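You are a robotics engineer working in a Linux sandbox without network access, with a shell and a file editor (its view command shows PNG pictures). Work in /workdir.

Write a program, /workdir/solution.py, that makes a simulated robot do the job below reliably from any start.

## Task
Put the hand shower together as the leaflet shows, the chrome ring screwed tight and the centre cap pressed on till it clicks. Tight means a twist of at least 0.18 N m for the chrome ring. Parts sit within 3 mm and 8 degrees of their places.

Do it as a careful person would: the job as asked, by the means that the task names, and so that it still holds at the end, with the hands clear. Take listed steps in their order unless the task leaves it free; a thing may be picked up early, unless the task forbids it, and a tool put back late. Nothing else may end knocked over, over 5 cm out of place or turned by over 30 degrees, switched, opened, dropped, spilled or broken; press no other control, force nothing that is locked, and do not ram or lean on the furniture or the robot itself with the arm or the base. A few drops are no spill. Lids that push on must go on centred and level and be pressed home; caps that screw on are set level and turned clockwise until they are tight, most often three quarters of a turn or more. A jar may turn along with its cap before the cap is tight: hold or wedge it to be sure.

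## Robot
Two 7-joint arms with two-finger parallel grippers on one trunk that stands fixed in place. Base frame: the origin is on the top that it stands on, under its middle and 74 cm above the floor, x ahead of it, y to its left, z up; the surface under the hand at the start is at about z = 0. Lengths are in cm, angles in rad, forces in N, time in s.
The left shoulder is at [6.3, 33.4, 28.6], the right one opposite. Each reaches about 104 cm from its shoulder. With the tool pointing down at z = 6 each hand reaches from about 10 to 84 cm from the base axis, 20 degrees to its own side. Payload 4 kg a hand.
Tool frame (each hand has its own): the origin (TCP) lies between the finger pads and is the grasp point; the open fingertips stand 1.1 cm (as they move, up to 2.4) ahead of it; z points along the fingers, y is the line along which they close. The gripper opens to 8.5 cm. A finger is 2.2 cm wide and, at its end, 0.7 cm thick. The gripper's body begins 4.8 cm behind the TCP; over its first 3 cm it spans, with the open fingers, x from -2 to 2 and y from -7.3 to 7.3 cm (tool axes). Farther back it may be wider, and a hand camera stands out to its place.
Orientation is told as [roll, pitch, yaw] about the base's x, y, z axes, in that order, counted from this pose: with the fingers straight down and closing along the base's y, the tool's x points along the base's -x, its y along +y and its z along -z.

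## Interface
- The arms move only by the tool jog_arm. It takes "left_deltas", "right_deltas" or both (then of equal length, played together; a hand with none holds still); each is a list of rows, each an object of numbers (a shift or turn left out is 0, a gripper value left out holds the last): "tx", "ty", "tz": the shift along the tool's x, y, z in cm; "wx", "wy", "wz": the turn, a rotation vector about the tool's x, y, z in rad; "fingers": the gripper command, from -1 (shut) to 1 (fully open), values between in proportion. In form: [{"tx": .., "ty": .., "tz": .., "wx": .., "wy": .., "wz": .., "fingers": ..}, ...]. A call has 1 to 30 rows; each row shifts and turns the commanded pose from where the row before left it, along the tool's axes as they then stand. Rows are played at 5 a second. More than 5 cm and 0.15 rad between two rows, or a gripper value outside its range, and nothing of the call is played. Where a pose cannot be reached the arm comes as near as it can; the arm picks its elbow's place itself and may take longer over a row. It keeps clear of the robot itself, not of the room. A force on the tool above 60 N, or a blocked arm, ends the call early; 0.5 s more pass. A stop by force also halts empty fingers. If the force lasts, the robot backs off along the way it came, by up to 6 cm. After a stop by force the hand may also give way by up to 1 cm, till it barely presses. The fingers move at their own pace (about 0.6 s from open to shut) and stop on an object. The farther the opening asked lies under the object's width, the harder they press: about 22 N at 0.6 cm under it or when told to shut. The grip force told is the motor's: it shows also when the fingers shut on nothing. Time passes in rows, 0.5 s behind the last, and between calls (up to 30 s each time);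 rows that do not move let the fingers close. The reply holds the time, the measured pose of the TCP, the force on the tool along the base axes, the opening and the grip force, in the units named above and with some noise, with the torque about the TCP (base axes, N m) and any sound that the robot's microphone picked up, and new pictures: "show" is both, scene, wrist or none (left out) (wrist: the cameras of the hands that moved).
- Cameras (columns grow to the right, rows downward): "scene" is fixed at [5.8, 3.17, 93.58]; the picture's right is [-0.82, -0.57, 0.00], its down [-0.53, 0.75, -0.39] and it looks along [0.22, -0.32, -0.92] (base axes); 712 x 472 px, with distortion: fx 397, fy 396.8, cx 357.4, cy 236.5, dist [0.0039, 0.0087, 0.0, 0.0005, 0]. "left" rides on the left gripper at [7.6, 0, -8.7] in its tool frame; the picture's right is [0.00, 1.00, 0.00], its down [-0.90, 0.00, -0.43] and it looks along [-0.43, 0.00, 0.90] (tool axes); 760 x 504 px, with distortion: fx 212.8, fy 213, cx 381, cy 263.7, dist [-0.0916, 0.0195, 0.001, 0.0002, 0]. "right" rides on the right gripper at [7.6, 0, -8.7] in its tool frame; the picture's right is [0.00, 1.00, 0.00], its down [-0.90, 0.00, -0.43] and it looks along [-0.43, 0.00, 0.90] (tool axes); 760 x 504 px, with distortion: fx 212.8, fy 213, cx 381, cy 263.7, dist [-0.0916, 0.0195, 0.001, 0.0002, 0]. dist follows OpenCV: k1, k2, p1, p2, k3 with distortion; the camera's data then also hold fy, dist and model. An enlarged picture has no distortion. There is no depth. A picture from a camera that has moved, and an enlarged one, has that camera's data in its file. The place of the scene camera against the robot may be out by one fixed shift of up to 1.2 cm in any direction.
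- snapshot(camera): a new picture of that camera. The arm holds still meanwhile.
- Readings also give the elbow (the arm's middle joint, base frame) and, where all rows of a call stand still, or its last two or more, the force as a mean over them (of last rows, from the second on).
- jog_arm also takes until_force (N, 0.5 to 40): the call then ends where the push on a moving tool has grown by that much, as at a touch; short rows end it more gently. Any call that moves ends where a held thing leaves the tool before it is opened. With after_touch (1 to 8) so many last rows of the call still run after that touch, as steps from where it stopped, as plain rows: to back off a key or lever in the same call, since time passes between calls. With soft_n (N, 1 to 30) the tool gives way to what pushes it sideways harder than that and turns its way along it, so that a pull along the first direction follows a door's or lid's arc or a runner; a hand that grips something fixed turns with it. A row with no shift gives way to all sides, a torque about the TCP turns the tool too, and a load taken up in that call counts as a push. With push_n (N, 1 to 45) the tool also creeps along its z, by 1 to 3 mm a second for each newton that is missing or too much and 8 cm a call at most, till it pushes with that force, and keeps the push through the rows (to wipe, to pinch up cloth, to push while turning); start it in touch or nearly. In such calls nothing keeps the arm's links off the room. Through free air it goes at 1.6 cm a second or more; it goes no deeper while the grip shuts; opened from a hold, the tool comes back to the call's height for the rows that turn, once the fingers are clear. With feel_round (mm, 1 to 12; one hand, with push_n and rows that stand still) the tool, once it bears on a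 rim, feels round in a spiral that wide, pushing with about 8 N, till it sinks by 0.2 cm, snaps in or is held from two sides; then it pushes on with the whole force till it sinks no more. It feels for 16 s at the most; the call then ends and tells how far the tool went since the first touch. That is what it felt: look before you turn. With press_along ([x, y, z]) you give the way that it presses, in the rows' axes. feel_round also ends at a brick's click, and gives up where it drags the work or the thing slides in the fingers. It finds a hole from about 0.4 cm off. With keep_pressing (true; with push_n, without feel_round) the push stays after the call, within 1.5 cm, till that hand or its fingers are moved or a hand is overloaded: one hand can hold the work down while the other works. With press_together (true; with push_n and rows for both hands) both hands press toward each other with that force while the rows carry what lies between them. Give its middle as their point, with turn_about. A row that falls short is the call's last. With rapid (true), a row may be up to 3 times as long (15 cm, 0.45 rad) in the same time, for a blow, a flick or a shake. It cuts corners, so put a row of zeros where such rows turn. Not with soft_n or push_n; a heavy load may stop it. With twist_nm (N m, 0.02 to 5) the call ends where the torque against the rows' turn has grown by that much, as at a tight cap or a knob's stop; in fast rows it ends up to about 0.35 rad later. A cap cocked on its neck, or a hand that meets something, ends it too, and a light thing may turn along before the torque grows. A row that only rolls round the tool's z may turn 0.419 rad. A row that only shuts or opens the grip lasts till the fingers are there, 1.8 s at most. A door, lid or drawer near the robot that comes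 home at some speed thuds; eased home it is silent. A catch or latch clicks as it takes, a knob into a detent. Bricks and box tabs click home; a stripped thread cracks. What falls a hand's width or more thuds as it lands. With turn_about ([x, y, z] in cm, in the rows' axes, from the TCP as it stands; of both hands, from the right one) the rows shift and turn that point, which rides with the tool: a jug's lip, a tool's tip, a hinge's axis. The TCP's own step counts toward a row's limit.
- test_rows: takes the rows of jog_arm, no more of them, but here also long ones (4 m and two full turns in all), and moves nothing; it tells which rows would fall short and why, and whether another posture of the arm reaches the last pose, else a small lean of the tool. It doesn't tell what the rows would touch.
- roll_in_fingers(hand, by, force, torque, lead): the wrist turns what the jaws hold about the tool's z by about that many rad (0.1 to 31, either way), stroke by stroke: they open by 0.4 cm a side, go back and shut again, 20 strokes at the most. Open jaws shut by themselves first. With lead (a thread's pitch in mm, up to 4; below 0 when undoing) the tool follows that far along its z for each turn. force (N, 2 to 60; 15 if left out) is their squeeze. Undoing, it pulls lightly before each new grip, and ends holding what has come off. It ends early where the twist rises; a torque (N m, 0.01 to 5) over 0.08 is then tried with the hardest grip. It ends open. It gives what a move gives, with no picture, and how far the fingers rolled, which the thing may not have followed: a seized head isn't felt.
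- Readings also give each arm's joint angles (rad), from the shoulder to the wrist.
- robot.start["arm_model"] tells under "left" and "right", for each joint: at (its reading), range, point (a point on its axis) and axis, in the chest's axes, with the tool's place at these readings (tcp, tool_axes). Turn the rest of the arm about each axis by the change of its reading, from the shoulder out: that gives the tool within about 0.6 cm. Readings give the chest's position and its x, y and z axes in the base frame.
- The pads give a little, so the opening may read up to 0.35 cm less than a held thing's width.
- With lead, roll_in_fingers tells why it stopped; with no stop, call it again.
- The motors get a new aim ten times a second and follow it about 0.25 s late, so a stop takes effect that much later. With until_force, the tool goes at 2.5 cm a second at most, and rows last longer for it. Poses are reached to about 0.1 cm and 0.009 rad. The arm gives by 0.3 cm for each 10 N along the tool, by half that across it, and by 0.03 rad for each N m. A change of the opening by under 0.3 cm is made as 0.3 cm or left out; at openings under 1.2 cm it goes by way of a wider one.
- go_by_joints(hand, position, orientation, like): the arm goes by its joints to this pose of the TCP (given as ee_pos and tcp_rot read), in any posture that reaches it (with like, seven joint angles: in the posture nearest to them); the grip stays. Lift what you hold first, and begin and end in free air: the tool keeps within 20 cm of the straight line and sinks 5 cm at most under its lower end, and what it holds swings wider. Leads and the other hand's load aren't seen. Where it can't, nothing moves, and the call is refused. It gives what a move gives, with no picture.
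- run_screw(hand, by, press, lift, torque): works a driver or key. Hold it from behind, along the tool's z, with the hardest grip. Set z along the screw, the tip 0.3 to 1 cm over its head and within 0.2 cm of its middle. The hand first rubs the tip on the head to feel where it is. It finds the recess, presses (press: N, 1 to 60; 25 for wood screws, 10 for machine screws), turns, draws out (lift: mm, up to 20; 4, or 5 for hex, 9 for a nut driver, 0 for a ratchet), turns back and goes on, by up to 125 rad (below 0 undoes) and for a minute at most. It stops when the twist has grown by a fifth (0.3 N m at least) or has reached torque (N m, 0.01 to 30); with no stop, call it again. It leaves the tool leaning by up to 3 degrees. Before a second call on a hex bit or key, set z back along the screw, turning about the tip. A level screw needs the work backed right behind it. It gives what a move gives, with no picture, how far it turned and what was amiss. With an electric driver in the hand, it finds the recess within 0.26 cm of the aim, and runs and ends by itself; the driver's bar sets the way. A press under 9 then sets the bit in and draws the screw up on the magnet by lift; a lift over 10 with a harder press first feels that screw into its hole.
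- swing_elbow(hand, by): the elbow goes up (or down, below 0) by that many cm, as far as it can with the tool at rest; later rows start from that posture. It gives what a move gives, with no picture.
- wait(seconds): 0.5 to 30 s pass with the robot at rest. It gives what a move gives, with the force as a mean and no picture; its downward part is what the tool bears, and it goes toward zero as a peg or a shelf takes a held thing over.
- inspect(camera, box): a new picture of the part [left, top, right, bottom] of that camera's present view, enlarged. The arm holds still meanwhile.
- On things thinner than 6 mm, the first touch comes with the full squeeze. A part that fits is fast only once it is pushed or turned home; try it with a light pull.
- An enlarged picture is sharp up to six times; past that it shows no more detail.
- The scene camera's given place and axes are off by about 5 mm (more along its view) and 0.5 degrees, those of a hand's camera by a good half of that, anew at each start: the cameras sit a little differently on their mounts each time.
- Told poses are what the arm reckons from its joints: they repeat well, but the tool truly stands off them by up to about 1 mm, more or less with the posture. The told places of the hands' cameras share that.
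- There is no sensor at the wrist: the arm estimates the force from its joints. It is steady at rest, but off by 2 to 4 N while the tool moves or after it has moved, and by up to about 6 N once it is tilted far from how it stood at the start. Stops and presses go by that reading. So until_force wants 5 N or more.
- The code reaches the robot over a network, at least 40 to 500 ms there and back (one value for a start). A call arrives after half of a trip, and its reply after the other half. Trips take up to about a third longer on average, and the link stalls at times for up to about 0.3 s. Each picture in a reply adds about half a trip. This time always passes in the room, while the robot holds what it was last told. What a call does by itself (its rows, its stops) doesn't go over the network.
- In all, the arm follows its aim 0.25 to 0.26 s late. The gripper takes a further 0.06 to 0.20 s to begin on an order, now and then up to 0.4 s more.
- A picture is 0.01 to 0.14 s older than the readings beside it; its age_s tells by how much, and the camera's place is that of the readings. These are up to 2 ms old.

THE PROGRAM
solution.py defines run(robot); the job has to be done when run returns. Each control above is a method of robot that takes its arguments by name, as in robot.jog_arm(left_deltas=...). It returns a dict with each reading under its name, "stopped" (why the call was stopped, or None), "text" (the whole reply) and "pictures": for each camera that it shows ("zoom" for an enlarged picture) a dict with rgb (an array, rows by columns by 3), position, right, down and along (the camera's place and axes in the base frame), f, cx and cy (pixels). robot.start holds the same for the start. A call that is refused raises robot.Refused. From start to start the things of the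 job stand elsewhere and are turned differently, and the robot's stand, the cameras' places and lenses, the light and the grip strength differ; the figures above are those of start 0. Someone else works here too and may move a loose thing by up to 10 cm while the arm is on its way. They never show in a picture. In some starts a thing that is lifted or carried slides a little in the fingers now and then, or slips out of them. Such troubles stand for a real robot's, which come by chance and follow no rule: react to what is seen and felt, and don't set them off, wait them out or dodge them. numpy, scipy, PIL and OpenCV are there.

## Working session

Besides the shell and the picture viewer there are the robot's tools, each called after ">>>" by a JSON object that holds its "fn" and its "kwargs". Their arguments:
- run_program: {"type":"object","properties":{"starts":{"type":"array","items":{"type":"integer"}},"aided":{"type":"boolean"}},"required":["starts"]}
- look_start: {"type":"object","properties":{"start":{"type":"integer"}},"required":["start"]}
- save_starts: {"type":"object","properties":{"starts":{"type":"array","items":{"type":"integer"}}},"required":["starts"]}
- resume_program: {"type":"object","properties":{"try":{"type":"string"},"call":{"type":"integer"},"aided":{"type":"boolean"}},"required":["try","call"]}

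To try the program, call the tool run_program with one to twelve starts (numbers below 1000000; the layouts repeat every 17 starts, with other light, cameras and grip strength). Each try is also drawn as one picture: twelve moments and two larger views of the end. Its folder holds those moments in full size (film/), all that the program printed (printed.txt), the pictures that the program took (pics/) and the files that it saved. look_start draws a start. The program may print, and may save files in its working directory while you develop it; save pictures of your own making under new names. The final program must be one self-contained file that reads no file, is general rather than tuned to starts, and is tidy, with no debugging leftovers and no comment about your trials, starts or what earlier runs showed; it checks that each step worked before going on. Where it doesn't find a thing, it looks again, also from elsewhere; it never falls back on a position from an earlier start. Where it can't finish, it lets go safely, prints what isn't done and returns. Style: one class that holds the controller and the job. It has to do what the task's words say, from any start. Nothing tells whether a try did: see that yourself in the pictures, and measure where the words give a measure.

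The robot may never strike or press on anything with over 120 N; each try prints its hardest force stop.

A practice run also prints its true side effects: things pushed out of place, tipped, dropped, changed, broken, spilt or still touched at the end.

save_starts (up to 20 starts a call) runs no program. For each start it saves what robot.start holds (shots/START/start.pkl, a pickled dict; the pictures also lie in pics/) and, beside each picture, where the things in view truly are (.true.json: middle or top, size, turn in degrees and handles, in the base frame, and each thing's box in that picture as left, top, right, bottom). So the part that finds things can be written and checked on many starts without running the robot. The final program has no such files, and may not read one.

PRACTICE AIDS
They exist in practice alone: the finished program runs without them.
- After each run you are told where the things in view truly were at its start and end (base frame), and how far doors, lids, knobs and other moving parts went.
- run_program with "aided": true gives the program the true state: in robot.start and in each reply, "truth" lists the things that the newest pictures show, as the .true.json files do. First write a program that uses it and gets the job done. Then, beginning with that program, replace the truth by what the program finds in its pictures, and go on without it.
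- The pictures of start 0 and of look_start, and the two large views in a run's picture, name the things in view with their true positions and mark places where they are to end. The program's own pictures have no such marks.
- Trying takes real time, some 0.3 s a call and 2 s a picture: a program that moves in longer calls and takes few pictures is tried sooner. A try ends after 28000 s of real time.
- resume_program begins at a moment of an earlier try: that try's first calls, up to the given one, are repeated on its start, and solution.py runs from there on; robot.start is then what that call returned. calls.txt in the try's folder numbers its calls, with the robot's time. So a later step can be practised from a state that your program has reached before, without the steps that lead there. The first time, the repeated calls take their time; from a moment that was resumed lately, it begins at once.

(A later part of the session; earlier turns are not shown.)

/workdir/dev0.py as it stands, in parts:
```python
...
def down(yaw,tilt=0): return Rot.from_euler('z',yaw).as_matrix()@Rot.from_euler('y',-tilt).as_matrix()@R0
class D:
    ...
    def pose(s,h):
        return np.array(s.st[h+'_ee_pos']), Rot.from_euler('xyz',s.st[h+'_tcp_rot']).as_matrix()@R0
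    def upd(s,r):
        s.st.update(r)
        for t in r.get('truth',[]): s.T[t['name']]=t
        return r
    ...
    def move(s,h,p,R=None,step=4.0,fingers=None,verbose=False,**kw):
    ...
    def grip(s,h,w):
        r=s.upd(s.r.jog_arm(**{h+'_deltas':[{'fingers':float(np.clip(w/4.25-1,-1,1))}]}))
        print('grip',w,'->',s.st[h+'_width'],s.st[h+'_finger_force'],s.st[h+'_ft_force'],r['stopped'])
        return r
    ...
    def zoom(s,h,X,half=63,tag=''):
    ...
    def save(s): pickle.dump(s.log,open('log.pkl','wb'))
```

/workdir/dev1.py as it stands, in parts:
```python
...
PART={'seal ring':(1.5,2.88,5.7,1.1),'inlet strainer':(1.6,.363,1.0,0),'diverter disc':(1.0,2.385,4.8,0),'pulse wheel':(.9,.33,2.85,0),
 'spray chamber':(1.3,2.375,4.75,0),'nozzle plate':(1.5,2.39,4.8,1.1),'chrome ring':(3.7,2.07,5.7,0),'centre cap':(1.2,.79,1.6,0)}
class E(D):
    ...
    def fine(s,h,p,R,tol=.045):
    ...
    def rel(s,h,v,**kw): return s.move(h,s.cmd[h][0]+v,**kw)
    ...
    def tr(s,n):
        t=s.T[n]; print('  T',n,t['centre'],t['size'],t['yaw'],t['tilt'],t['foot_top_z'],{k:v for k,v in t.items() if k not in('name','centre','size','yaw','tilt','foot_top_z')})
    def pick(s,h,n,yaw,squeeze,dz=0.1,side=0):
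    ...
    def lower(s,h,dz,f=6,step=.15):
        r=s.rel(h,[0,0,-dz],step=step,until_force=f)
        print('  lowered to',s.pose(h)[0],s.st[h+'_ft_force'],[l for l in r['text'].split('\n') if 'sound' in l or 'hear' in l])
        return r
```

```bash
cd /workdir && ls && cat dev0.py && cat dev1.py && cat solution.py && ls runs
```

```text
__pycache__
an1.py
an2.py
cal5.npy
dev0.py
dev1.py
mont.py
pics
runs
shots
solution.py
start0
v
import numpy as np, cv2, pickle, time, os, sys
from scipy.spatial.transform import Rotation as Rot
R0=np.diag([-1.,1,-1])
def proj(p,X):
    d=np.asarray(X,float)-p['position']
    z=d@p['along']; x=d@p['right']/z; y=d@p['down']/z
    if 'dist' in p:
        k1,k2,p1,p2,k3=p['dist']; r2=x*x+y*y; g=1+k1*r2+k2*r2*r2+k3*r2**3
        x,y=x*g+2*p1*x*y+p2*(r2+2*x*x), y*g+p1*(r2+2*y*y)+2*p2*x*y
    return np.stack([p['cx']+p['f']*x, p['cy']+p.get('fy',p['f'])*y],-1)
def down(yaw,tilt=0): return Rot.from_euler('z',yaw).as_matrix()@Rot.from_euler('y',-tilt).as_matrix()@R0
class D:
    def __init__(s,robot):
        s.r=robot; s.st=dict(robot.start); s.cmd={}; s.log=[]
        for h in ('left','right'): s.cmd[h]=s.pose(h)
        s.cam=pickle.load(open('/workdir/shots/5/start.pkl','rb'))['pictures']
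        s.T={t['name']:t for t in robot.start.get('truth',[])}
    def pose(s,h):
        return np.array(s.st[h+'_ee_pos']), Rot.from_euler('xyz',s.st[h+'_tcp_rot']).as_matrix()@R0
    def upd(s,r):
        s.st.update(r)
        for t in r.get('truth',[]): s.T[t['name']]=t
        return r
    def rows(s,h,p,R,step=4.0,ang=0.14,frm=None):
        p0,Ra=frm or s.cmd[h]; p=np.array(p,float)
        w=Rot.from_matrix(Ra.T@R).as_rotvec()
        n=int(max(1,np.ceil(np.linalg.norm(p-p0)/step),np.ceil(np.linalg.norm(w)/ang)))
        out=[]
        for i in range(n):
            Ri=Ra@Rot.from_rotvec(w*i/n).as_matrix()
            t=Ri.T@(p-p0)/n
            out.append(dict(zip(('tx','ty','tz','wx','wy','wz'),map(float,[*t,*(w/n)]))))
        return out
    def move(s,h,p,R=None,step=4.0,fingers=None,verbose=False,**kw):
        R=s.cmd[h][1] if R is None else R
        rows=s.rows(h,p,R,step)
        s.cmd[h]=(np.array(p,float),R)
        if fingers is not None: rows[0]['fingers']=fingers
        if not kw: rows.append({})
        for i in range(0,len(rows),30):
            r=s.upd(s.r.jog_arm(**{h+'_deltas':rows[i:i+30]},**kw))
            if r['stopped']: print('STOP',r['stopped']); s.cmd[h]=(s.pose(h)[0],R); break
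        q,Q=s.pose(h)
        if verbose: print('move',h,np.round(p,2),'err',np.round(q-p,3),np.round(Rot.from_matrix(Q@R.T).as_rotvec(),4),'F',s.st[h+'_ft_force'],'w',s.st[h+'_width'],s.st[h+'_finger_force'],'t',s.st['time'],s.st[h+'_joint angles'])
        return r
    def grip(s,h,w):
        r=s.upd(s.r.jog_arm(**{h+'_deltas':[{'fingers':float(np.clip(w/4.25-1,-1,1))}]}))
        print('grip',w,'->',s.st[h+'_width'],s.st[h+'_finger_force'],s.st[h+'_ft_force'],r['stopped'])
        return r
    def campose(s,h):
        p,R=s.pose(h); c=dict(s.cam[h])
        c['position']=p+R@[7.6,0,-8.7]; c['right']=R@[0,1,0]; c['down']=R@[-.9025,0,-.4308]; c['along']=R@[-.4308,0,.9025]
        return c
    def zoom(s,h,X,half=63,tag=''):
        c=s.campose(h) if h!='scene' else s.cam['scene']
        u,v=proj(c,X)
        H,W=c['rgb'].shape[:2]
        u=np.clip(u,half,W-half); v=np.clip(v,half*2/3,H-half*2/3)
        r=s.r.inspect(camera=h,box=[int(u-half),int(v-half*2/3),int(u+half),int(v+half*2/3)])
        for t in r.get('truth',[]): s.T[t['name']]=t
        p=r['pictures']['zoom']
        s.log.append(dict(tag=tag,pic=p,pose=s.pose(h) if h!='scene' else None,h=h,X=X,T=dict(s.T)))
        return p
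    def save(s): pickle.dump(s.log,open('log.pkl','wb'))
from dev0 import *
from scipy.optimize import least_squares
from scipy.ndimage import map_coordinates,gaussian_filter
def corr(p,x):
    A=np.stack([p['right'],p['down'],p['along']],1); q=dict(p)
    q['position']=p['position']+A@x[:3]
    B=A@Rot.from_rotvec(x[3:6]).as_matrix()
    q['right'],q['down'],q['along']=B.T
    return q
def back(p,uv,z):
    d=p['along']+(uv[...,:1]-p['cx'])/p['f']*p['right']+(uv[...,1:]-p['cy'])/p['f']*p['down']
    return p['position']+d*((z-p['position'][2])/d[...,2:])
def edges(p,c,r,w,pol=0,n=120):
    g=gaussian_filter(np.sqrt(p['rgb'].astype(float)),(1,1,0))
    a=np.arange(n)*2*np.pi/n; s=np.arange(-w,w,0.004)
    e=np.stack([np.cos(a),np.sin(a),0*a],1)
    uv=proj(p,c+e[:,None]*(r+s)[None,:,None])
    v=np.stack([map_coordinates(g[...,k],[uv[...,1],uv[...,0]],order=1,mode='nearest') for k in range(3)],-1)
    d=np.gradient(gaussian_filter(v,(0,2,0)),axis=1); d=d.sum(2)*pol if pol else np.linalg.norm(d,axis=2)
    k=d.argmax(1); return uv[np.arange(n),k],d.max(1)
def circ(p,c,r,pol=0,ws=(.25,.12,.06)):
    c=np.array(c,float)
    for w in ws:
        e=edges(p,c,r,w,pol); P=back(p,e[0],c[2])[:,:2]
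        s=least_squares(lambda y:np.linalg.norm(P-y[:2],axis=1)-y[2],[*c[:2],r],loss='cauchy',f_scale=w/6)
        c[:2]=s.x[:2]
    print('  circ',c.round(3),s.x[2].round(3),np.median(abs(s.fun)).round(4))
    return c
def tip(w): return -3.23+np.sqrt(5.715**2-(w/2-.49)**2)
# top, rim radius, width, bottom
PART={'seal ring':(1.5,2.88,5.7,1.1),'inlet strainer':(1.6,.363,1.0,0),'diverter disc':(1.0,2.385,4.8,0),'pulse wheel':(.9,.33,2.85,0),
 'spray chamber':(1.3,2.375,4.75,0),'nozzle plate':(1.5,2.39,4.8,1.1),'chrome ring':(3.7,2.07,5.7,0),'centre cap':(1.2,.79,1.6,0)}
class E(D):
    cal=np.load('/workdir/cal5.npy')[:6]
    def fine(s,h,p,R,tol=.045):
        p=np.array(p,float)
        s.move(h,p,R)
        for k in range(5):
            e=p-s.pose(h)[0]
            if np.linalg.norm(e[:2])<tol and abs(e[2])<.08: break
            s.move(h,s.cmd[h][0]+e*.8,R)
        s.cmd[h]=(s.cmd[h][0],R)
        print('  fine',k,e.round(2))
    def rel(s,h,v,**kw): return s.move(h,s.cmd[h][0]+v,**kw)
    def top(s,h,c,r,yaw,z,pol=0,half=75,tag=''):
        R=down(yaw); s.move(h,np.array([c[0],c[1],z])-7.6*R[:,0],R)
        return circ(corr(s.zoom(h,c,half,tag),s.cal),c,r,pol)
    def tr(s,n):
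        t=s.T[n]; print('  T',n,t['centre'],t['size'],t['yaw'],t['tilt'],t['foot_top_z'],{k:v for k,v in t.items() if k not in('name','centre','size','yaw','tilt','foot_top_z')})
    def pick(s,h,n,yaw,squeeze,dz=0.1,side=0):
        top,r,w,bot=PART[n]; w=.57 if side else w; c=np.array(s.T[n]['centre']); c[2]=top; R=down(yaw)
        s.move(h,[c[0],c[1],13],R,fingers=min(1,(w+1.6)/4.25-1))
        c=s.top(h,c,r,yaw,top+7,tag=n)
        z=bot+dz+tip(w)
        g=c+side*R[:,1]
        s.move(h,[g[0],g[1],z+3],R)
        s.fine(h,[g[0],g[1],z],R,tol=.08)
        s.grip(h,w-squeeze)
        c=circ(corr(s.zoom(h,c,85,n+' gripped'),s.cal),c,r,ws=(.15,.06))
        p,Q=s.pose(h); off=Q.T@(c-p); print('  off',off.round(3))
        s.move(h,[g[0],g[1],13],R)
        p,Q=s.pose(h); c2=circ(corr(s.zoom(h,p+Q@off,85,n+' lifted'),s.cal),p+Q@off,r,ws=(.15,.06)); print('  off',(Q.T@(c2-p)).round(3))
        s.tr(n)
        return off
    def lower(s,h,dz,f=6,step=.15):
        r=s.rel(h,[0,0,-dz],step=step,until_force=f)
        print('  lowered to',s.pose(h)[0],s.st[h+'_ft_force'],[l for l in r['text'].split('\n') if 'sound' in l or 'hear' in l])
        return r
import sys; sys.path.insert(0,'/workdir')
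from dev1 import *
def run(robot):
    d=E(robot); h='right'
    d.move('left',[35,30,35],down(0),verbose=True)
    t=d.T['shower handle']; a=np.radians(t['yaw']); u=np.array([np.cos(a),np.sin(a),0]); head=np.array(t['centre'])-8.05*u; head[2]=2.88
    def look(z=2.88,r=2.5,pol=-1):
        nonlocal head
        t=d.T['shower handle']; a=np.radians(t['yaw']); u=np.array([np.cos(a),np.sin(a),0]); head=np.array(t['centre'])-8.05*u
        head[2]=z
        head=d.top(h,head,r,yaw,14,pol,half=55,tag='head')
    def put(n,off,target,seat,z0,yaw,w=None):
        top,r,w0,bot=PART[n]; R=down(yaw); w=w or w0+1
        p=np.array([target[0],target[1],z0+top-bot])-R@off
        d.move(h,[p[0],p[1],13],R)
        d.fine(h,p,R)
        d.zoom(h,[*target[:2],z0],85,n+' above')
        d.lower(h,z0-seat+.2)
        print('  bottom at',(d.pose(h)[0]+R@off)[2]-top+bot)
        d.zoom(h,[*target[:2],seat],85,n+' down'); d.tr(n)
        d.grip(h,w)
        d.move(h,[p[0],p[1],13],R)
        d.zoom(h,[*target[:2],seat],55,n+' left'); d.tr(n); d.tr('shower handle')
    d.move(h,[20,0,13],down(-1.57))
    yaw=-3.14
    off=d.pick(h,'seal ring',yaw,.57,dz=.05,side=2.6)
    yaw=-1.57
    look()
    put('seal ring',off,head,2.3,3.2,yaw,1.22)
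    yaw=-1.2
    off=d.pick(h,'inlet strainer',yaw,.5,dz=.8)
    yaw=a-3.14
    look()
    put('inlet strainer',off,head-1.35*u,2.0,3.2,yaw)
    dy=np.radians(d.T['diverter disc']['yaw'])
    yaw=dy-2*np.pi+1.5
    off=d.pick(h,'diverter disc',yaw,.6)
    yaw=a+1.5-2*np.pi
    for y in (-3.3,yaw): d.move(h,[*head[:2],14],down(y))
    look()
    put('diverter disc',off,head,2.88,7,yaw)
    for y in (-3.3,-2): d.move(h,[*head[:2],14],down(y))
    yaw=np.radians(d.T['pulse wheel']['yaw']+22.5-45*6)
    off=d.pick(h,'pulse wheel',yaw,.6)
    yaw=-2
    d.move(h,[*head[:2],14],down(yaw))
    look(3.88,2.385,0)
    put('pulse wheel',off,head,3.88,7,yaw)
    off=d.pick(h,'spray chamber',-1.5,.6)
    d.move(h,[*head[:2],14],down(yaw))
    look(3.88,2.385,0)
    put('spray chamber',off,head,3.88,7,yaw)
    off=d.pick(h,'nozzle plate',-1.57,.6,dz=.05)
    d.move(h,[*head[:2],14],down(yaw))
    look(5.18,2.375,0)
    put('nozzle plate',off,head,5.18,7,yaw)
    off=d.pick(h,'chrome ring',-1.2,.6,dz=1.5)
    d.move(h,[*head[:2],14],down(yaw))
    look(5.6,2.39,0)
    d.save()
002_start6
003_start9
004_start1
005_start1
006_start5
007_start5
008_start5
009_start5
010_start5
011_start5
012_start5
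```

```bash
cd /workdir && cat runs/012_start5/printed.txt | head -150; cat runs/012_start5/calls.txt | cut -c1-160 | head -170
```

```text
move left [35 30 35] err [-0.06 -0.01 -0.03] [-0.002 -0.002 -0.   ] F [0.0, 0.2, 0.3] w 8.51 0.1 t 1.8 [-0.274, -0.04, -0.353, 1.758, -0.016, 1.421, 3.067]
  circ [13.997  6.077  1.5  ] 2.881 0.0016
  fine 0 [ 0.    0.01 -0.02]
grip 0.0 -> 0.52 32.7 [0.1, 0.4, 0.5] None
  circ [14.01   6.051  1.5  ] 2.886 0.0072
  off [ 0.043 -2.577  2.155]
  circ [14.065  6.056 10.885] 2.878 0.0107
  off [ 0.088 -2.577  2.155]
  T seal ring [14.0, 6.0, 10.7] [5.7, 5.7, 0.4] 1.0 0 [10.5, 10.9] {}
  circ [ 37.144 -10.764   2.88 ] 2.497 0.0028
  fine 0 [0.   0.02 0.08]
STOP stopped in row 6 (right hand): the force on the tool changed by as much as was asked; the commanded pose now lies on the row's line, as far along as the tool got
  lowered to [ 39.75 -10.8    5.42] [0.8, 0.1, 2.2] []
  bottom at 2.8649236113082623
  T seal ring [37.1, -10.8, 3.1] [5.7, 5.7, 0.4] 91.0 1 [2.8, 3.3] {}
grip 1.22 -> 1.18 0.1 [0.8, -0.5, 0.3] None
  T seal ring [36.8, -10.8, 2.2] [5.7, 5.7, 0.4] 91.0 0 [2.0, 2.4] {}
  T shower handle [44.8, -11.6, 3.4] [21.9, 5.8, 6.7] -6.0 0 [0.0, 6.7] {}
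  circ [49.492 10.13   1.6  ] 0.36 0.0065
  fine 0 [0.05 0.03 0.01]
grip 0.5 -> 1.0 21.6 [1.4, -0.3, -0.7] None
  circ [49.44 10.14  1.6 ] 0.368 0.0027
  off [0.002 0.017 1.65 ]
  circ [49.427 10.149 11.23 ] 0.366 0.0021
  off [1.80e-02 1.00e-03 1.65e+00]
  T inlet strainer [49.5, 10.1, 10.5] [1.0, 1.0, 1.6] 118.0 0 [9.6, 11.3] {}
  circ [ 36.835 -10.738   2.88 ] 2.516 0.002
  fine 1 [ 0.    0.04 -0.01]
STOP stopped in row 6 (right hand): the force on the tool changed by as much as was asked; the commanded pose now lies on the row's line, as far along as the tool got
  lowered to [ 35.56 -10.59   6.14] [0.9, 0.4, 0.1] []
  bottom at 2.88994232736663
  T inlet strainer [35.5, -10.6, 3.7] [1.0, 1.0, 1.6] 1.0 0 [2.9, 4.6] {}
grip 2.0 -> 2.0 0.0 [0.9, 0.6, -0.1] None
  T inlet strainer [35.5, -10.6, 3.1] [1.0, 1.0, 1.6] 5.0 0 [2.3, 4.0] {}
  T shower handle [44.8, -11.6, 3.4] [21.9, 5.8, 6.7] -6.0 0 [0.0, 6.7] {}
  circ [28.37  -2.621  1.   ] 2.389 0.0013
  fine 0 [0.04 0.03 0.02]
grip 4.2 -> 4.77 26.1 [0.0, 0.0, -0.3] None
  circ [28.351 -2.551  1.   ] 2.378 0.0063
  off [ 0.035 -0.036  1.25 ]
  circ [28.415 -2.563 11.75 ] 2.373 0.0107
  off [ 0.071 -0.071  1.25 ]
  T diverter disc [28.3, -2.7, 11.2] [4.8, 4.8, 1.0] 125.0 0 [10.7, 11.7] {}
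  circ [ 36.795 -10.716   2.88 ] 2.517 0.0029
  fine 1 [-0.02  0.02 -0.05]
STOP stopped in row 6 (right hand): the force on the tool changed by as much as was asked; the commanded pose now lies on the row's line, as far along as the tool got
  lowered to [ 36.79 -10.71   8.87] [0.4, -0.4, 1.2] []
  bottom at 6.619999999999999
  T diverter disc [36.8, -10.7, 7.1] [4.8, 4.8, 1.0] -6.0 0 [6.6, 7.6] {}
grip 5.8 -> 5.77 0.1 [0.2, -0.6, 0.2] None
  T diverter disc [36.8, -10.7, 4.3] [4.8, 4.8, 1.0] 0.0 5 [3.6, 5.1] {}
  T shower handle [44.8, -11.5, 3.4] [21.9, 5.8, 6.7] -6.0 0 [0.0, 6.7] {}
  circ [40.534 12.219  0.9  ] 0.322 0.0006
  fine 4 [-0.05  0.02  0.02]
grip 2.25 -> 2.85 26.8 [0.5, -1.6, 0.2] None
  circ [40.578 12.253  0.9  ] 0.371 0.0033
  off [ 0.052 -0.007  1.58 ]
  circ [40.49  12.312 11.4  ] 0.366 0.0069
  off [-0.015  0.032  1.58 ]
  T pulse wheel [40.5, 12.3, 11.0] [3.0, 3.0, 0.9] 152.0 0 [10.5, 11.4] {}
  circ [ 36.86  -10.703   3.88 ] 2.429 0.0007
  fine 1 [ 0.01 -0.    0.01]
STOP stopped in row 6 (right hand): the force on the tool changed by as much as was asked; the commanded pose now lies on the row's line, as far along as the tool got
  lowered to [ 36.88 -10.72   9.02] [1.5, -0.5, -0.6] []
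  bottom at 6.539999999999999
  T pulse wheel [36.8, -10.8, 7.0] [3.0, 3.0, 0.9] 133.0 0 [6.5, 7.4] {}
grip 3.85 -> 3.85 0.1 [1.4, -0.6, -0.4] None
  T pulse wheel [36.8, -10.8, 5.3] [3.0, 3.0, 0.9] 133.0 5 [4.7, 5.9] {}
  T shower handle [44.8, -11.6, 3.4] [21.9, 5.8, 6.7] -6.0 0 [0.0, 6.7] {}
  circ [58.619 -1.62   1.3  ] 2.392 0.0026
  fine 0 [0.05 0.01 0.05]
grip 4.15 -> 4.77 33.7 [0.7, -0.4, 0.1] None
  circ [58.562 -1.567  1.3  ] 2.38 0.0046
  off [ 0.074 -0.014  0.91 ]
  circ [58.571 -1.476 12.07 ] 2.376 0.0057
  off [0.123 0.02  0.91 ]
  T spray chamber [58.6, -1.6, 11.4] [4.6, 4.6, 1.3] -94.0 0 [10.8, 12.1] {}
  circ [ 36.818 -10.71    3.88 ] 2.428 0.0015
  fine 4 [ 0.05 -0.07 -0.  ]
STOP stopped in row 14 (right hand): the force on the tool changed by as much as was asked; the commanded pose now lies on the row's line, as far along as the tool got
  lowered to [ 36.85 -10.76   7.73] [0.5, -0.7, -0.1] []
  bottom at 5.520026757530883
  T spray chamber [36.8, -10.8, 6.2] [4.6, 4.6, 1.3] -123.0 0 [5.5, 6.8] {}
grip 5.75 -> 5.77 0.0 [0.8, -0.4, -0.2] None
  T spray chamber [36.8, -10.9, 5.5] [4.6, 4.6, 1.3] -122.0 5 [4.6, 6.4] {}
  T shower handle [44.8, -11.6, 3.4] [21.9, 5.8, 6.7] -5.0 0 [0.0, 6.7] {}
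  circ [22.336  6.638  1.5  ] 2.404 0.0022
  fine 1 [-0.04 -0.   -0.03]
grip 4.2 -> 4.66 20.1 [0.8, -1.2, 0.3] None
  circ [22.385  6.658  1.5  ] 2.403 0.0056
  off [0.018 0.021 1.84 ]
  circ [22.286  6.55  11.18 ] 2.379 0.0038
  off [-0.05   0.002  1.84 ]
  T nozzle plate [22.3, 6.5, 11.0] [4.6, 4.6, 0.5] 2.0 0 [10.8, 11.3] {}
  circ [ 36.841 -10.873   5.18 ] 2.374 0.0235
  fine 0 [ 0.01  0.02 -0.03]
STOP stopped in row 9 (right hand): the force on the tool changed by as much as was asked; the commanded pose now lies on the row's line, as far along as the tool got
  lowered to [ 36.79 -10.79   8.45] [1.6, 0.2, 1.1] []
  bottom at 6.210053629311538
  T nozzle plate [36.7, -10.9, 6.5] [4.6, 4.6, 0.5] -22.0 2 [6.1, 6.8] {}
grip 5.8 -> 5.81 0.0 [1.2, -1.0, 0.1] None
  T nozzle plate [36.8, -10.9, 6.4] [4.6, 4.6, 0.5] -24.0 5 [5.9, 6.9] {}
  T shower handle [44.8, -11.6, 3.4] [21.9, 5.8, 6.7] -5.0 0 [0.0, 6.7] {}
  circ [60.829 12.514  3.7  ] 2.067 0.0016
  fine 2 [0.03 0.07 0.  ]
grip 5.1000000000000005 -> 5.81 33.9 [1.0, -0.8, 0.0] None
  circ [60.765 12.56   3.7  ] 2.075 0.0073
  off [ 0.047 -0.009 -0.19 ]
  circ [60.782 12.422 13.11 ] 2.067 0.0047
  off [ 0.059 -0.008 -0.19 ]
  T chrome ring [60.8, 12.3, 11.3] [5.7, 5.7, 3.7] -104.0 0 [9.4, 13.1] {}
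  circ [ 36.786 -10.849   5.6  ] 2.379 0.0243
1 1.8 s jog_arm
2 4.8 s jog_arm
3 7.8 s jog_arm
4 9.1 s jog_arm
5 9.2 s inspect
6 10.5 s jog_arm
7 11.3 s jog_arm
8 12.6 s jog_arm
9 12.7 s inspect
10 14.1 s jog_arm
11 14.2 s inspect
12 17.4 s jog_arm
13 17.5 s inspect
14 18.9 s jog_arm
15 19.9 s jog_arm
16 20.0 s inspect
17 21.8 s jog_arm
18 21.9 s inspect
19 23.5 s jog_arm
20 24.5 s jog_arm
21 24.6 s inspect
22 26.6 s jog_arm
23 27.9 s jog_arm
24 28.1 s inspect
25 29.2 s jog_arm
26 30.1 s jog_arm
27 31.3 s jog_arm
28 31.4 s inspect
29 33.5 s jog_arm
30 33.6 s inspect
31 38.0 s jog_arm
32 38.1 s inspect
33 40.0 s jog_arm
34 41.0 s jog_arm
35 41.8 s jog_arm
36 41.9 s inspect
37 43.6 s jog_arm
38 43.8 s inspect
39 44.8 s jog_arm
40 46.6 s jog_arm
41 46.7 s inspect
42 48.4 s jog_arm
43 49.6 s jog_arm
44 49.7 s inspect
45 51.0 s jog_arm
46 51.9 s jog_arm
47 53.1 s jog_arm
48 53.2 s inspect
49 54.5 s jog_arm
50 54.6 s inspect
51 56.3 s jog_arm
52 59.5 s jog_arm
53 61.2 s jog_arm
54 61.4 s inspect
55 62.6 s jog_arm
56 63.4 s jog_arm
57 64.2 s jog_arm
58 64.4 s inspect
59 66.1 s jog_arm
60 66.3 s inspect
61 67.3 s jog_arm
62 69.1 s jog_arm
63 69.2 s inspect
64 72.3 s jog_arm
65 74.9 s jog_arm
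66 77.4 s jog_arm
67 79.4 s jog_arm
68 79.5 s inspect
69 81.5 s jog_arm
70 82.3 s jog_arm
71 83.9 s jog_arm
72 84.7 s jog_arm
73 85.5 s jog_arm
74 86.3 s jog_arm
75 87.5 s jog_arm
76 87.6 s inspect
77 88.9 s jog_arm
78 89.0 s inspect
79 91.0 s jog_arm
80 92.0 s jog_arm
81 92.1 s inspect
82 94.0 s jog_arm
83 95.6 s jog_arm
84 96.4 s jog_arm
85 96.5 s inspect
86 98.3 s jog_arm
87 98.4 s inspect
88 99.5 s jog_arm
89 101.0 s jog_arm
90 101.2 s inspect
91 103.8 s jog_arm
92 105.7 s jog_arm
93 105.8 s inspect
94 107.1 s jog_arm
95 108.1 s jog_arm
96 109.7 s jog_arm
97 109.8 s inspect
98 111.0 s jog_arm
99 111.2 s inspect
100 113.2 s jog_arm
101 114.2 s jog_arm
102 114.3 s inspect
103 116.2 s jog_arm
104 117.0 s jog_arm
105 117.9 s jog_arm
106 118.7 s jog_arm
107 119.5 s jog_arm
108 121.1 s jog_arm
109 121.9 s jog_arm
110 122.0 s inspect
111 125.4 s jog_arm
112 125.5 s inspect
113 126.5 s jog_arm
114 127.5 s jog_arm
115 127.6 s inspect
116 129.5 s jog_arm
117 130.7 s jog_arm
118 130.8 s inspect
119 132.2 s jog_arm
120 133.2 s jog_arm
121 134.0 s jog_arm
122 135.7 s jog_arm
123 135.8 s inspect
124 137.3 s jog_arm
125 137.4 s inspect
126 139.3 s jog_arm
127 140.3 s jog_arm
128 140.4 s inspect
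129 142.3 s jog_arm
130 143.8 s jog_arm
131 143.9 s inspect
132 146.5 s jog_arm
133 146.6 s inspect
134 147.8 s jog_arm
135 148.9 s jog_arm
136 149.1 s inspect
137 151.8 s jog_arm
138 153.6 s jog_arm
139 153.8 s inspect
140 155.1 s jog_arm
141 155.9 s jog_arm
142 157.4 s jog_arm
143 158.2 s jog_arm
144 159.9 s jog_arm
145 160.0 s inspect
146 161.3 s jog_arm
147 161.4 s inspect
148 164.5 s jog_arm
149 165.5 s jog_arm
150 165.6 s inspect
```

View /workdir/start0/pics/000_scene.png

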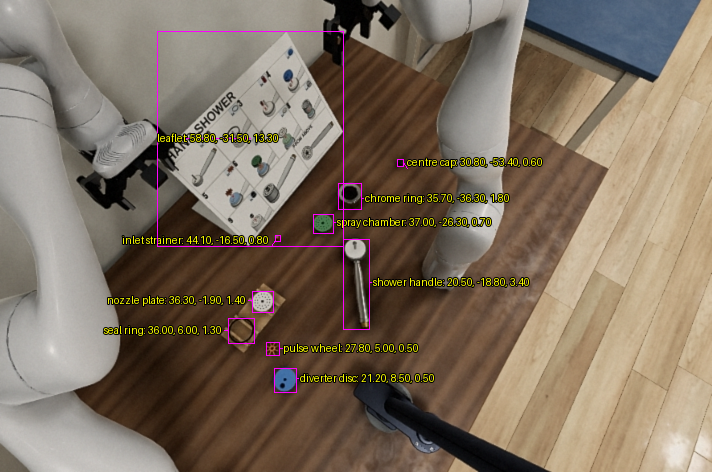

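View /workdir/runs/012_start5/film.png

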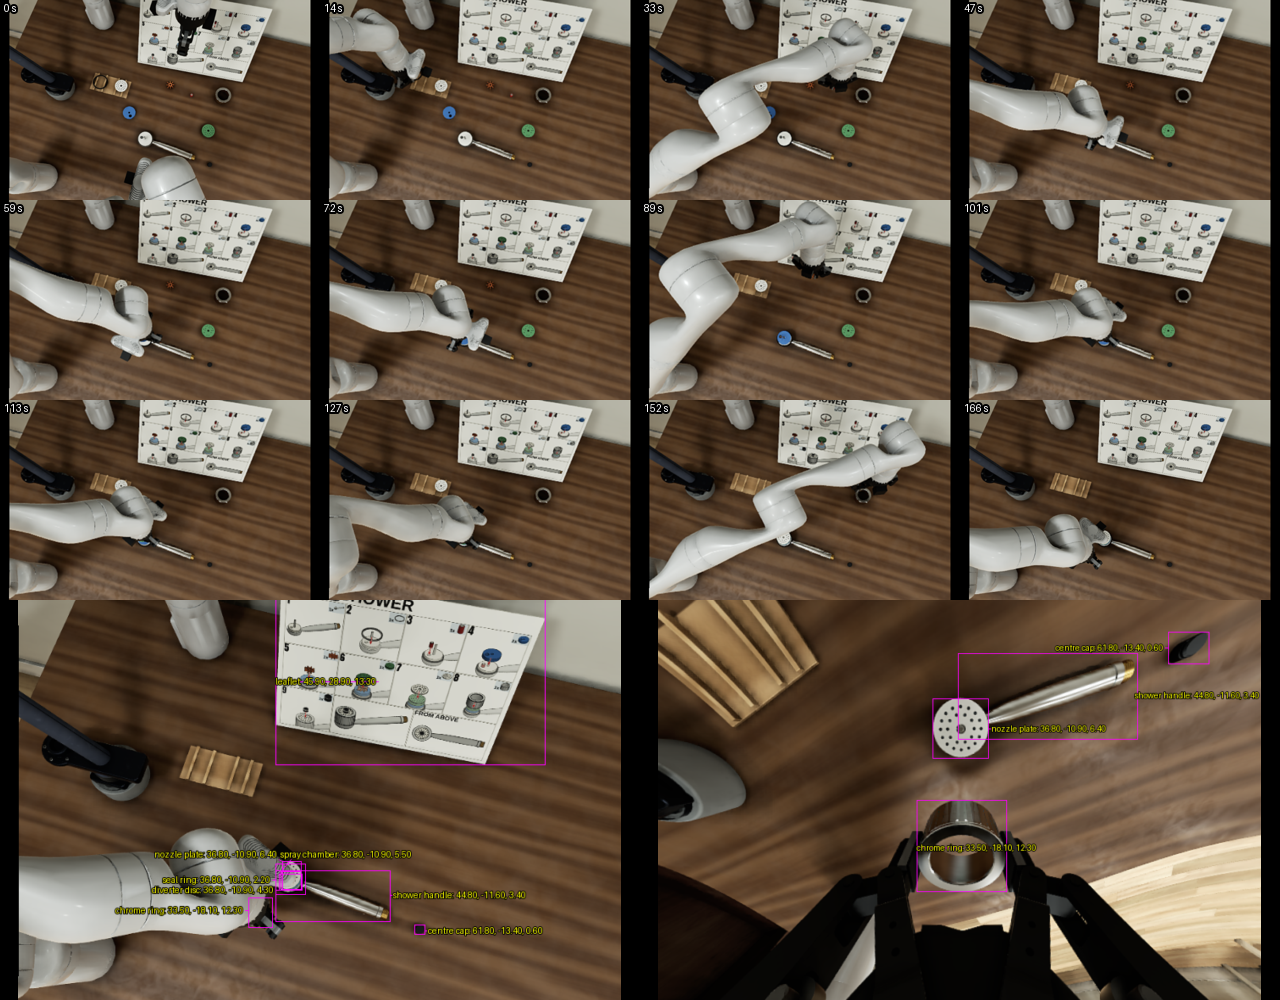

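```bash
cd /workdir && cat > solution.py <<'EOF'
import sys; sys.path.insert(0,'/workdir')
from dev1 import *
def run(robot):
    d=E(robot); h='right'
    p,R=d.pose(h); print(p, d.st[h+'_tcp_rot'], d.st[h+'_ft_force'])
    d.tr('diverter disc'); d.tr('shower handle')
    r=d.upd(robot.jog_arm(right_deltas=[{}]*3,push_n=8,feel_round=2))
    print(r['text'])
    d.zoom(h,[36.8,-10.7,5],85)
    d.tr('diverter disc'); d.tr('shower handle'); d.tr('inlet strainer')
EOF
```

```text
(no output)
```

>>> {"fn": "resume_program", "kwargs": {"try": "012_start5", "call": 59, "aided": true}}

```text
start 5: the program ran to its end; ended at 71 s after 2 calls; force stops 0; side effects: shower diverter is still touched; picture: runs/013_start5/film.png
truly, at the start (base frame, cm): shower handle middle [45.1, -11.6, 3.4], turned -6.0 degrees; seal ring middle [14.0, 6.0, 1.3], turned 0.0 degrees; inlet strainer middle [49.5, 10.1, 0.8], turned 117.0 degrees; diverter disc middle [28.4, -2.7, 0.5], turned 125.0 degrees; pulse wheel middle [40.5, 12.1, 0.5], turned 152.0 degrees; spray chamber middle [58.6, -1.7, 0.7], turned -94.0 degrees; nozzle plate middle [22.3, 6.6, 1.4], turned 2.0 degrees; chrome ring middle [60.8, 12.4, 1.8], turned -104.0 degrees; centre cap middle [61.8, -13.4, 0.6], turned 56.0 degrees; leaflet middle [45.9, 28.9, 13.3], turned 4.0 degrees
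truly, at the end (base frame, cm): shower handle middle [44.8, -11.5, 3.4], turned -7.0 degrees; seal ring middle [36.8, -10.6, 2.2], turned 90.0 degrees; inlet strainer middle [35.4, -10.4, 3.1], turned 4.0 degrees; diverter disc middle [36.8, -10.5, 3.5], turned -5.0 degrees; pulse wheel middle [40.5, 12.1, 0.5], turned 152.0 degrees; spray chamber middle [58.6, -1.7, 0.7], turned -94.0 degrees; nozzle plate middle [22.3, 6.6, 1.4], turned 2.0 degrees; chrome ring middle [60.8, 12.4, 1.8], turned -104.0 degrees; centre cap middle [61.8, -13.4, 0.6], turned 56.0 degrees; leaflet middle [45.9, 28.9, 13.3], turned 4.0 degrees
[ 36.78 -10.71   8.87] [0.0, -0.002, 1.396] [0.4, -0.4, 1.2]
  T diverter disc [36.8, -10.7, 7.1] [4.8, 4.8, 1.0] -6.0 0 [6.6, 7.6] {}
  T shower handle [44.8, -11.6, 3.4] [21.9, 5.8, 6.7] -6.0 0 [0.0, 6.7] {}
time: 71.0
left_ee_pos: [34.95, 29.97, 34.97]
left_tcp_rot: [0.0, 0.0, -0.002]
left_ft_force: [0.2, 0.3, 0.3]
left_mean force: [0.19, 0.26, 0.32]
left_wrist_torque: [-0.11, -0.12, 0.16]
left_width: 8.51
left_finger_force: 0.2
left_joint angles: [-0.272, -0.04, -0.353, 1.758, -0.014, 1.421, 3.065]
left_elbow: [4.02, 33.0, 70.59]
right_ee_pos: [36.79, -10.53, 5.2]
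right_tcp_rot: [0.003, -0.005, 1.398]
right_ft_force: [-0.3, 0.7, 0.4]
right_mean force: [0.25, -0.58, 3.43]
right_wrist_torque: [-0.07, -0.03, 0.07]
right_width: 4.77
right_finger_force: 26.3
right_joint angles: [0.942, 0.607, 0.447, 2.077, -0.497, 0.56, -1.881]
right_elbow: [20.7, -13.69, 63.0]
right joints allow a turn about the tool's z of: [1.745, -6.283]
the right tool went since the first touch: [-0.02, 0.15, -3.67]
chest position: [0.0, 0.0, 28.57]
chest axes: [[1.0, 0.0, 0.0], [0.0, 1.0, 0.0], [0.0, 0.0, 1.0]]
stopped in row 3 (right hand): it sank and bears again, or is held from two sides; the commanded pose is now the measured one
  T diverter disc [36.8, -10.5, 3.5] [4.8, 4.8, 1.0] -5.0 0 [3.0, 4.0] {}
  T shower handle [44.8, -11.5, 3.4] [21.9, 5.8, 6.7] -7.0 0 [0.0, 6.7] {}
  T inlet strainer [35.4, -10.4, 3.1] [1.0, 1.0, 1.6] 4.0 0 [2.3, 4.0] {}
```

```bash
cd /workdir && cat > solution.py <<'EOF'
import sys; sys.path.insert(0,'/workdir')
from dev1 import *
def run(robot):
    d=E(robot); h='right'
    d.upd(robot.wait(seconds=.5))
    d.cmd['right']=(d.pose('right')[0],down(1.398))
    d.grip(h,5.8); d.rel(h,[0,0,8])
    d.zoom('scene',[36,-10,0],300)
    d.upd(robot.snapshot(camera='scene'))
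    t=d.T['shower handle']; a=np.radians(t['yaw']); u=np.array([np.cos(a),np.sin(a),0]); head=np.array(t['centre'])-8.05*u; head[2]=2.88
    def look(z=2.88,r=2.5,pol=-1):
        nonlocal head
        t=d.T['shower handle']; a=np.radians(t['yaw']); u=np.array([np.cos(a),np.sin(a),0]); head=np.array(t['centre'])-8.05*u
        head[2]=z
        head=d.top(h,head,r,yaw,14,pol,half=55,tag='head')
    def put(n,off,target,seat,z0,yaw,w=None):
        top,r,w0,bot=PART[n]; R=down(yaw); w=w or w0+1
        p=np.array([target[0],target[1],z0+top-bot])-R@off
        d.move(h,[p[0],p[1],13],R)
        d.fine(h,p,R)
        d.lower(h,z0-seat+.2)
        b=(d.pose(h)[0]+R@off)[2]-top+bot
        print('  bottom at',b)
        if b>seat+.25:
            r=d.upd(robot.jog_arm(right_deltas=[{}]*3,push_n=8,feel_round=2)); print(r['stopped'],r['time'],[l for l in r['text'].split('\n') if 'went' in l])
            d.cmd[h]=(d.pose(h)[0],R)
            print('  bottom at',(d.pose(h)[0]+R@off)[2]-top+bot)
        d.tr(n)
        d.grip(h,w)
        d.rel(h,[0,0,8])
        d.zoom(h,[*target[:2],seat],55,n+' left'); d.tr(n); d.tr('shower handle')
    d.T.setdefault('pulse wheel',dict(centre=[40.5,12.1,.5],yaw=152))
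    d.T.setdefault('spray chamber',dict(centre=[58.6,-1.7,.5],yaw=152))
    d.T.setdefault('nozzle plate',dict(centre=[22.3,6.6,.5],yaw=152))
    d.T.setdefault('chrome ring',dict(centre=[60.8,12.4,.5],yaw=152))
    for y in (-3.3,-2): d.move(h,[*head[:2],14],down(y))
    yaw=np.radians(d.T['pulse wheel']['yaw']+22.5-45*6)
    off=d.pick(h,'pulse wheel',yaw,.6)
    yaw=-2
    d.move(h,[*head[:2],14],down(yaw))
    look(3.88,2.385,0)
    put('pulse wheel',off,head,3.88,7,yaw)
    off=d.pick(h,'spray chamber',-1.5,.6)
    d.move(h,[*head[:2],14],down(yaw))
    look(3.88,2.385,0)
    put('spray chamber',off,head,3.88,7,yaw)
    off=d.pick(h,'nozzle plate',-1.57,.6,dz=.05)
    d.move(h,[*head[:2],14],down(yaw))
    look(5.18,2.375,0)
    put('nozzle plate',off,head,5.18,7,yaw)
    off=d.pick(h,'chrome ring',-1.2,.6,dz=1.5)
    d.move(h,[*head[:2],14],down(yaw))
    look(5.6,2.39,0)
    d.save()
EOF
```

```text
(no output)
```

>>> {"fn": "resume_program", "kwargs": {"try": "013_start5", "call": 61, "aided": true}}

```text
start 5: the program ran to its end; ended at 179 s after 86 calls; force stops 0; side effects: shower bezel is still touched; picture: runs/014_start5/film.png
truly, at the start (base frame, cm): shower handle middle [45.1, -11.6, 3.4], turned -6.0 degrees; seal ring middle [14.0, 6.0, 1.3], turned 0.0 degrees; inlet strainer middle [49.5, 10.1, 0.8], turned 117.0 degrees; diverter disc middle [28.4, -2.7, 0.5], turned 125.0 degrees; pulse wheel middle [40.5, 12.1, 0.5], turned 152.0 degrees; spray chamber middle [58.6, -1.7, 0.7], turned -94.0 degrees; nozzle plate middle [22.3, 6.6, 1.4], turned 2.0 degrees; chrome ring middle [60.8, 12.4, 1.8], turned -104.0 degrees; centre cap middle [61.8, -13.4, 0.6], turned 56.0 degrees; leaflet middle [45.9, 28.9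, 13.3], turned 4.0 degrees
truly, at the end (base frame, cm): shower handle middle [44.6, -11.4, 3.4], turned -6.0 degrees; seal ring middle [36.7, -10.6, 2.2], turned 90.0 degrees; inlet strainer middle [35.3, -10.4, 3.1], turned 4.0 degrees; diverter disc middle [36.6, -10.5, 3.5], turned -5.0 degrees; pulse wheel middle [36.6, -10.5, 4.5], turned 133.0 degrees; spray chamber middle [36.6, -10.5, 4.7], turned -123.0 degrees; nozzle plate middle [36.6, -10.6, 5.6], turned -23.0 degrees; chrome ring middle [33.4, -17.6, 12.3], turned -150.0 degrees; centre cap middle [61.8, -13.4, 0.6], turned 56.0 degrees; leaflet middle [45.9, 28.9, 13.3], turned 4.0 degrees
l [36.7, -10.5, 4.5] [3.0, 3.0, 0.9] 133.0 0 [4.0, 4.9] {}
grip 3.85 -> 3.85 0.0 [0.4, -1.1, 1.0] None
  T pulse wheel [36.7, -10.5, 4.5] [3.0, 3.0, 0.9] 133.0 0 [4.0, 4.9] {}
  T shower handle [44.8, -11.5, 3.4] [21.9, 5.8, 6.7] -6.0 0 [0.0, 6.7] {}
  circ [58.625 -1.627  1.3  ] 2.385 0.0035
  fine 1 [ 0.02 -0.01  0.01]
grip 4.15 -> 4.77 33.9 [0.6, -0.3, 0.9] None
  circ [58.591 -1.546  1.3  ] 2.379 0.0055
  off [ 0.059 -0.012  0.97 ]
  circ [58.554 -1.534 12.07 ] 2.385 0.0048
  off [ 0.05 -0.01  0.97]
  T spray chamber [58.6, -1.7, 11.5] [4.6, 4.6, 1.3] -94.0 0 [10.8, 12.1] {}
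  circ [ 36.73  -10.496   3.88 ] 2.41 0.0033
  fine 4 [-0.02  0.06 -0.03]
STOP stopped in row 23 (right hand): the force on the tool changed by as much as was asked; the commanded pose now lies on the row's line, as far along as the tool got
  lowered to [ 36.67 -10.49   6.28] [0.6, 0.3, 1.1] []
  bottom at 4.009538624228469
  T spray chamber [36.6, -10.5, 4.7] [4.6, 4.6, 1.3] -123.0 0 [4.0, 5.3] {}
grip 5.75 -> 5.77 0.0 [0.5, 0.3, 0.7] None
  T spray chamber [36.6, -10.5, 4.7] [4.6, 4.6, 1.3] -123.0 0 [4.0, 5.3] {}
  T shower handle [44.7, -11.5, 3.4] [21.9, 5.8, 6.7] -6.0 0 [0.0, 6.7] {}
  circ [22.324  6.658  1.5  ] 2.406 0.002
  fine 0 [ 0.05 -0.01 -0.03]
grip 4.2 -> 4.66 20.7 [1.8, 0.2, 0.3] None
  circ [22.247  6.646  1.5  ] 2.41 0.009
  off [-0.023 -0.018  1.84 ]
  circ [22.31   6.577 11.28 ] 2.363 0.0069
  off [-0.013 -0.025  1.84 ]
  T nozzle plate [22.3, 6.5, 11.1] [4.6, 4.6, 0.5] 2.0 1 [10.8, 11.4] {}
  circ [ 36.66  -10.479   5.18 ] 2.41 0.0023
  fine 2 [ 0.01 -0.03 -0.06]
STOP stopped in row 14 (right hand): the force on the tool changed by as much as was asked; the commanded pose now lies on the row's line, as far along as the tool got
  lowered to [ 36.67 -10.47   7.53] [0.1, -0.6, 0.9] []
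  bottom at 5.290032631526239
  T nozzle plate [36.6, -10.6, 5.6] [4.6, 4.6, 0.5] -22.0 1 [5.3, 5.8] {}
grip 5.8 -> 5.81 0.0 [0.2, -0.6, 0.1] None
  T nozzle plate [36.6, -10.6, 5.6] [4.6, 4.6, 0.5] -23.0 0 [5.3, 5.8] {}
  T shower handle [44.6, -11.4, 3.4] [21.9, 5.8, 6.7] -6.0 0 [0.0, 6.7] {}
  circ [60.835 12.523  3.7  ] 2.066 0.001
  fine 0 [-0.05 -0.05 -0.05]
grip 5.1000000000000005 -> 5.81 34.0 [0.2, 0.1, 0.3] None
  circ [60.829 12.649  3.7  ] 2.065 0.0051
  off [ 0.081 -0.013 -0.159]
  circ [60.818 12.614 13.3  ] 2.078 0.0056
  off [ 0.081 -0.002 -0.159]
  T chrome ring [60.9, 12.4, 11.4] [5.7, 5.7, 3.7] -104.0 0 [9.6, 13.3] {}
  circ [ 36.649 -10.511   5.6  ] 2.416 0.0016
```

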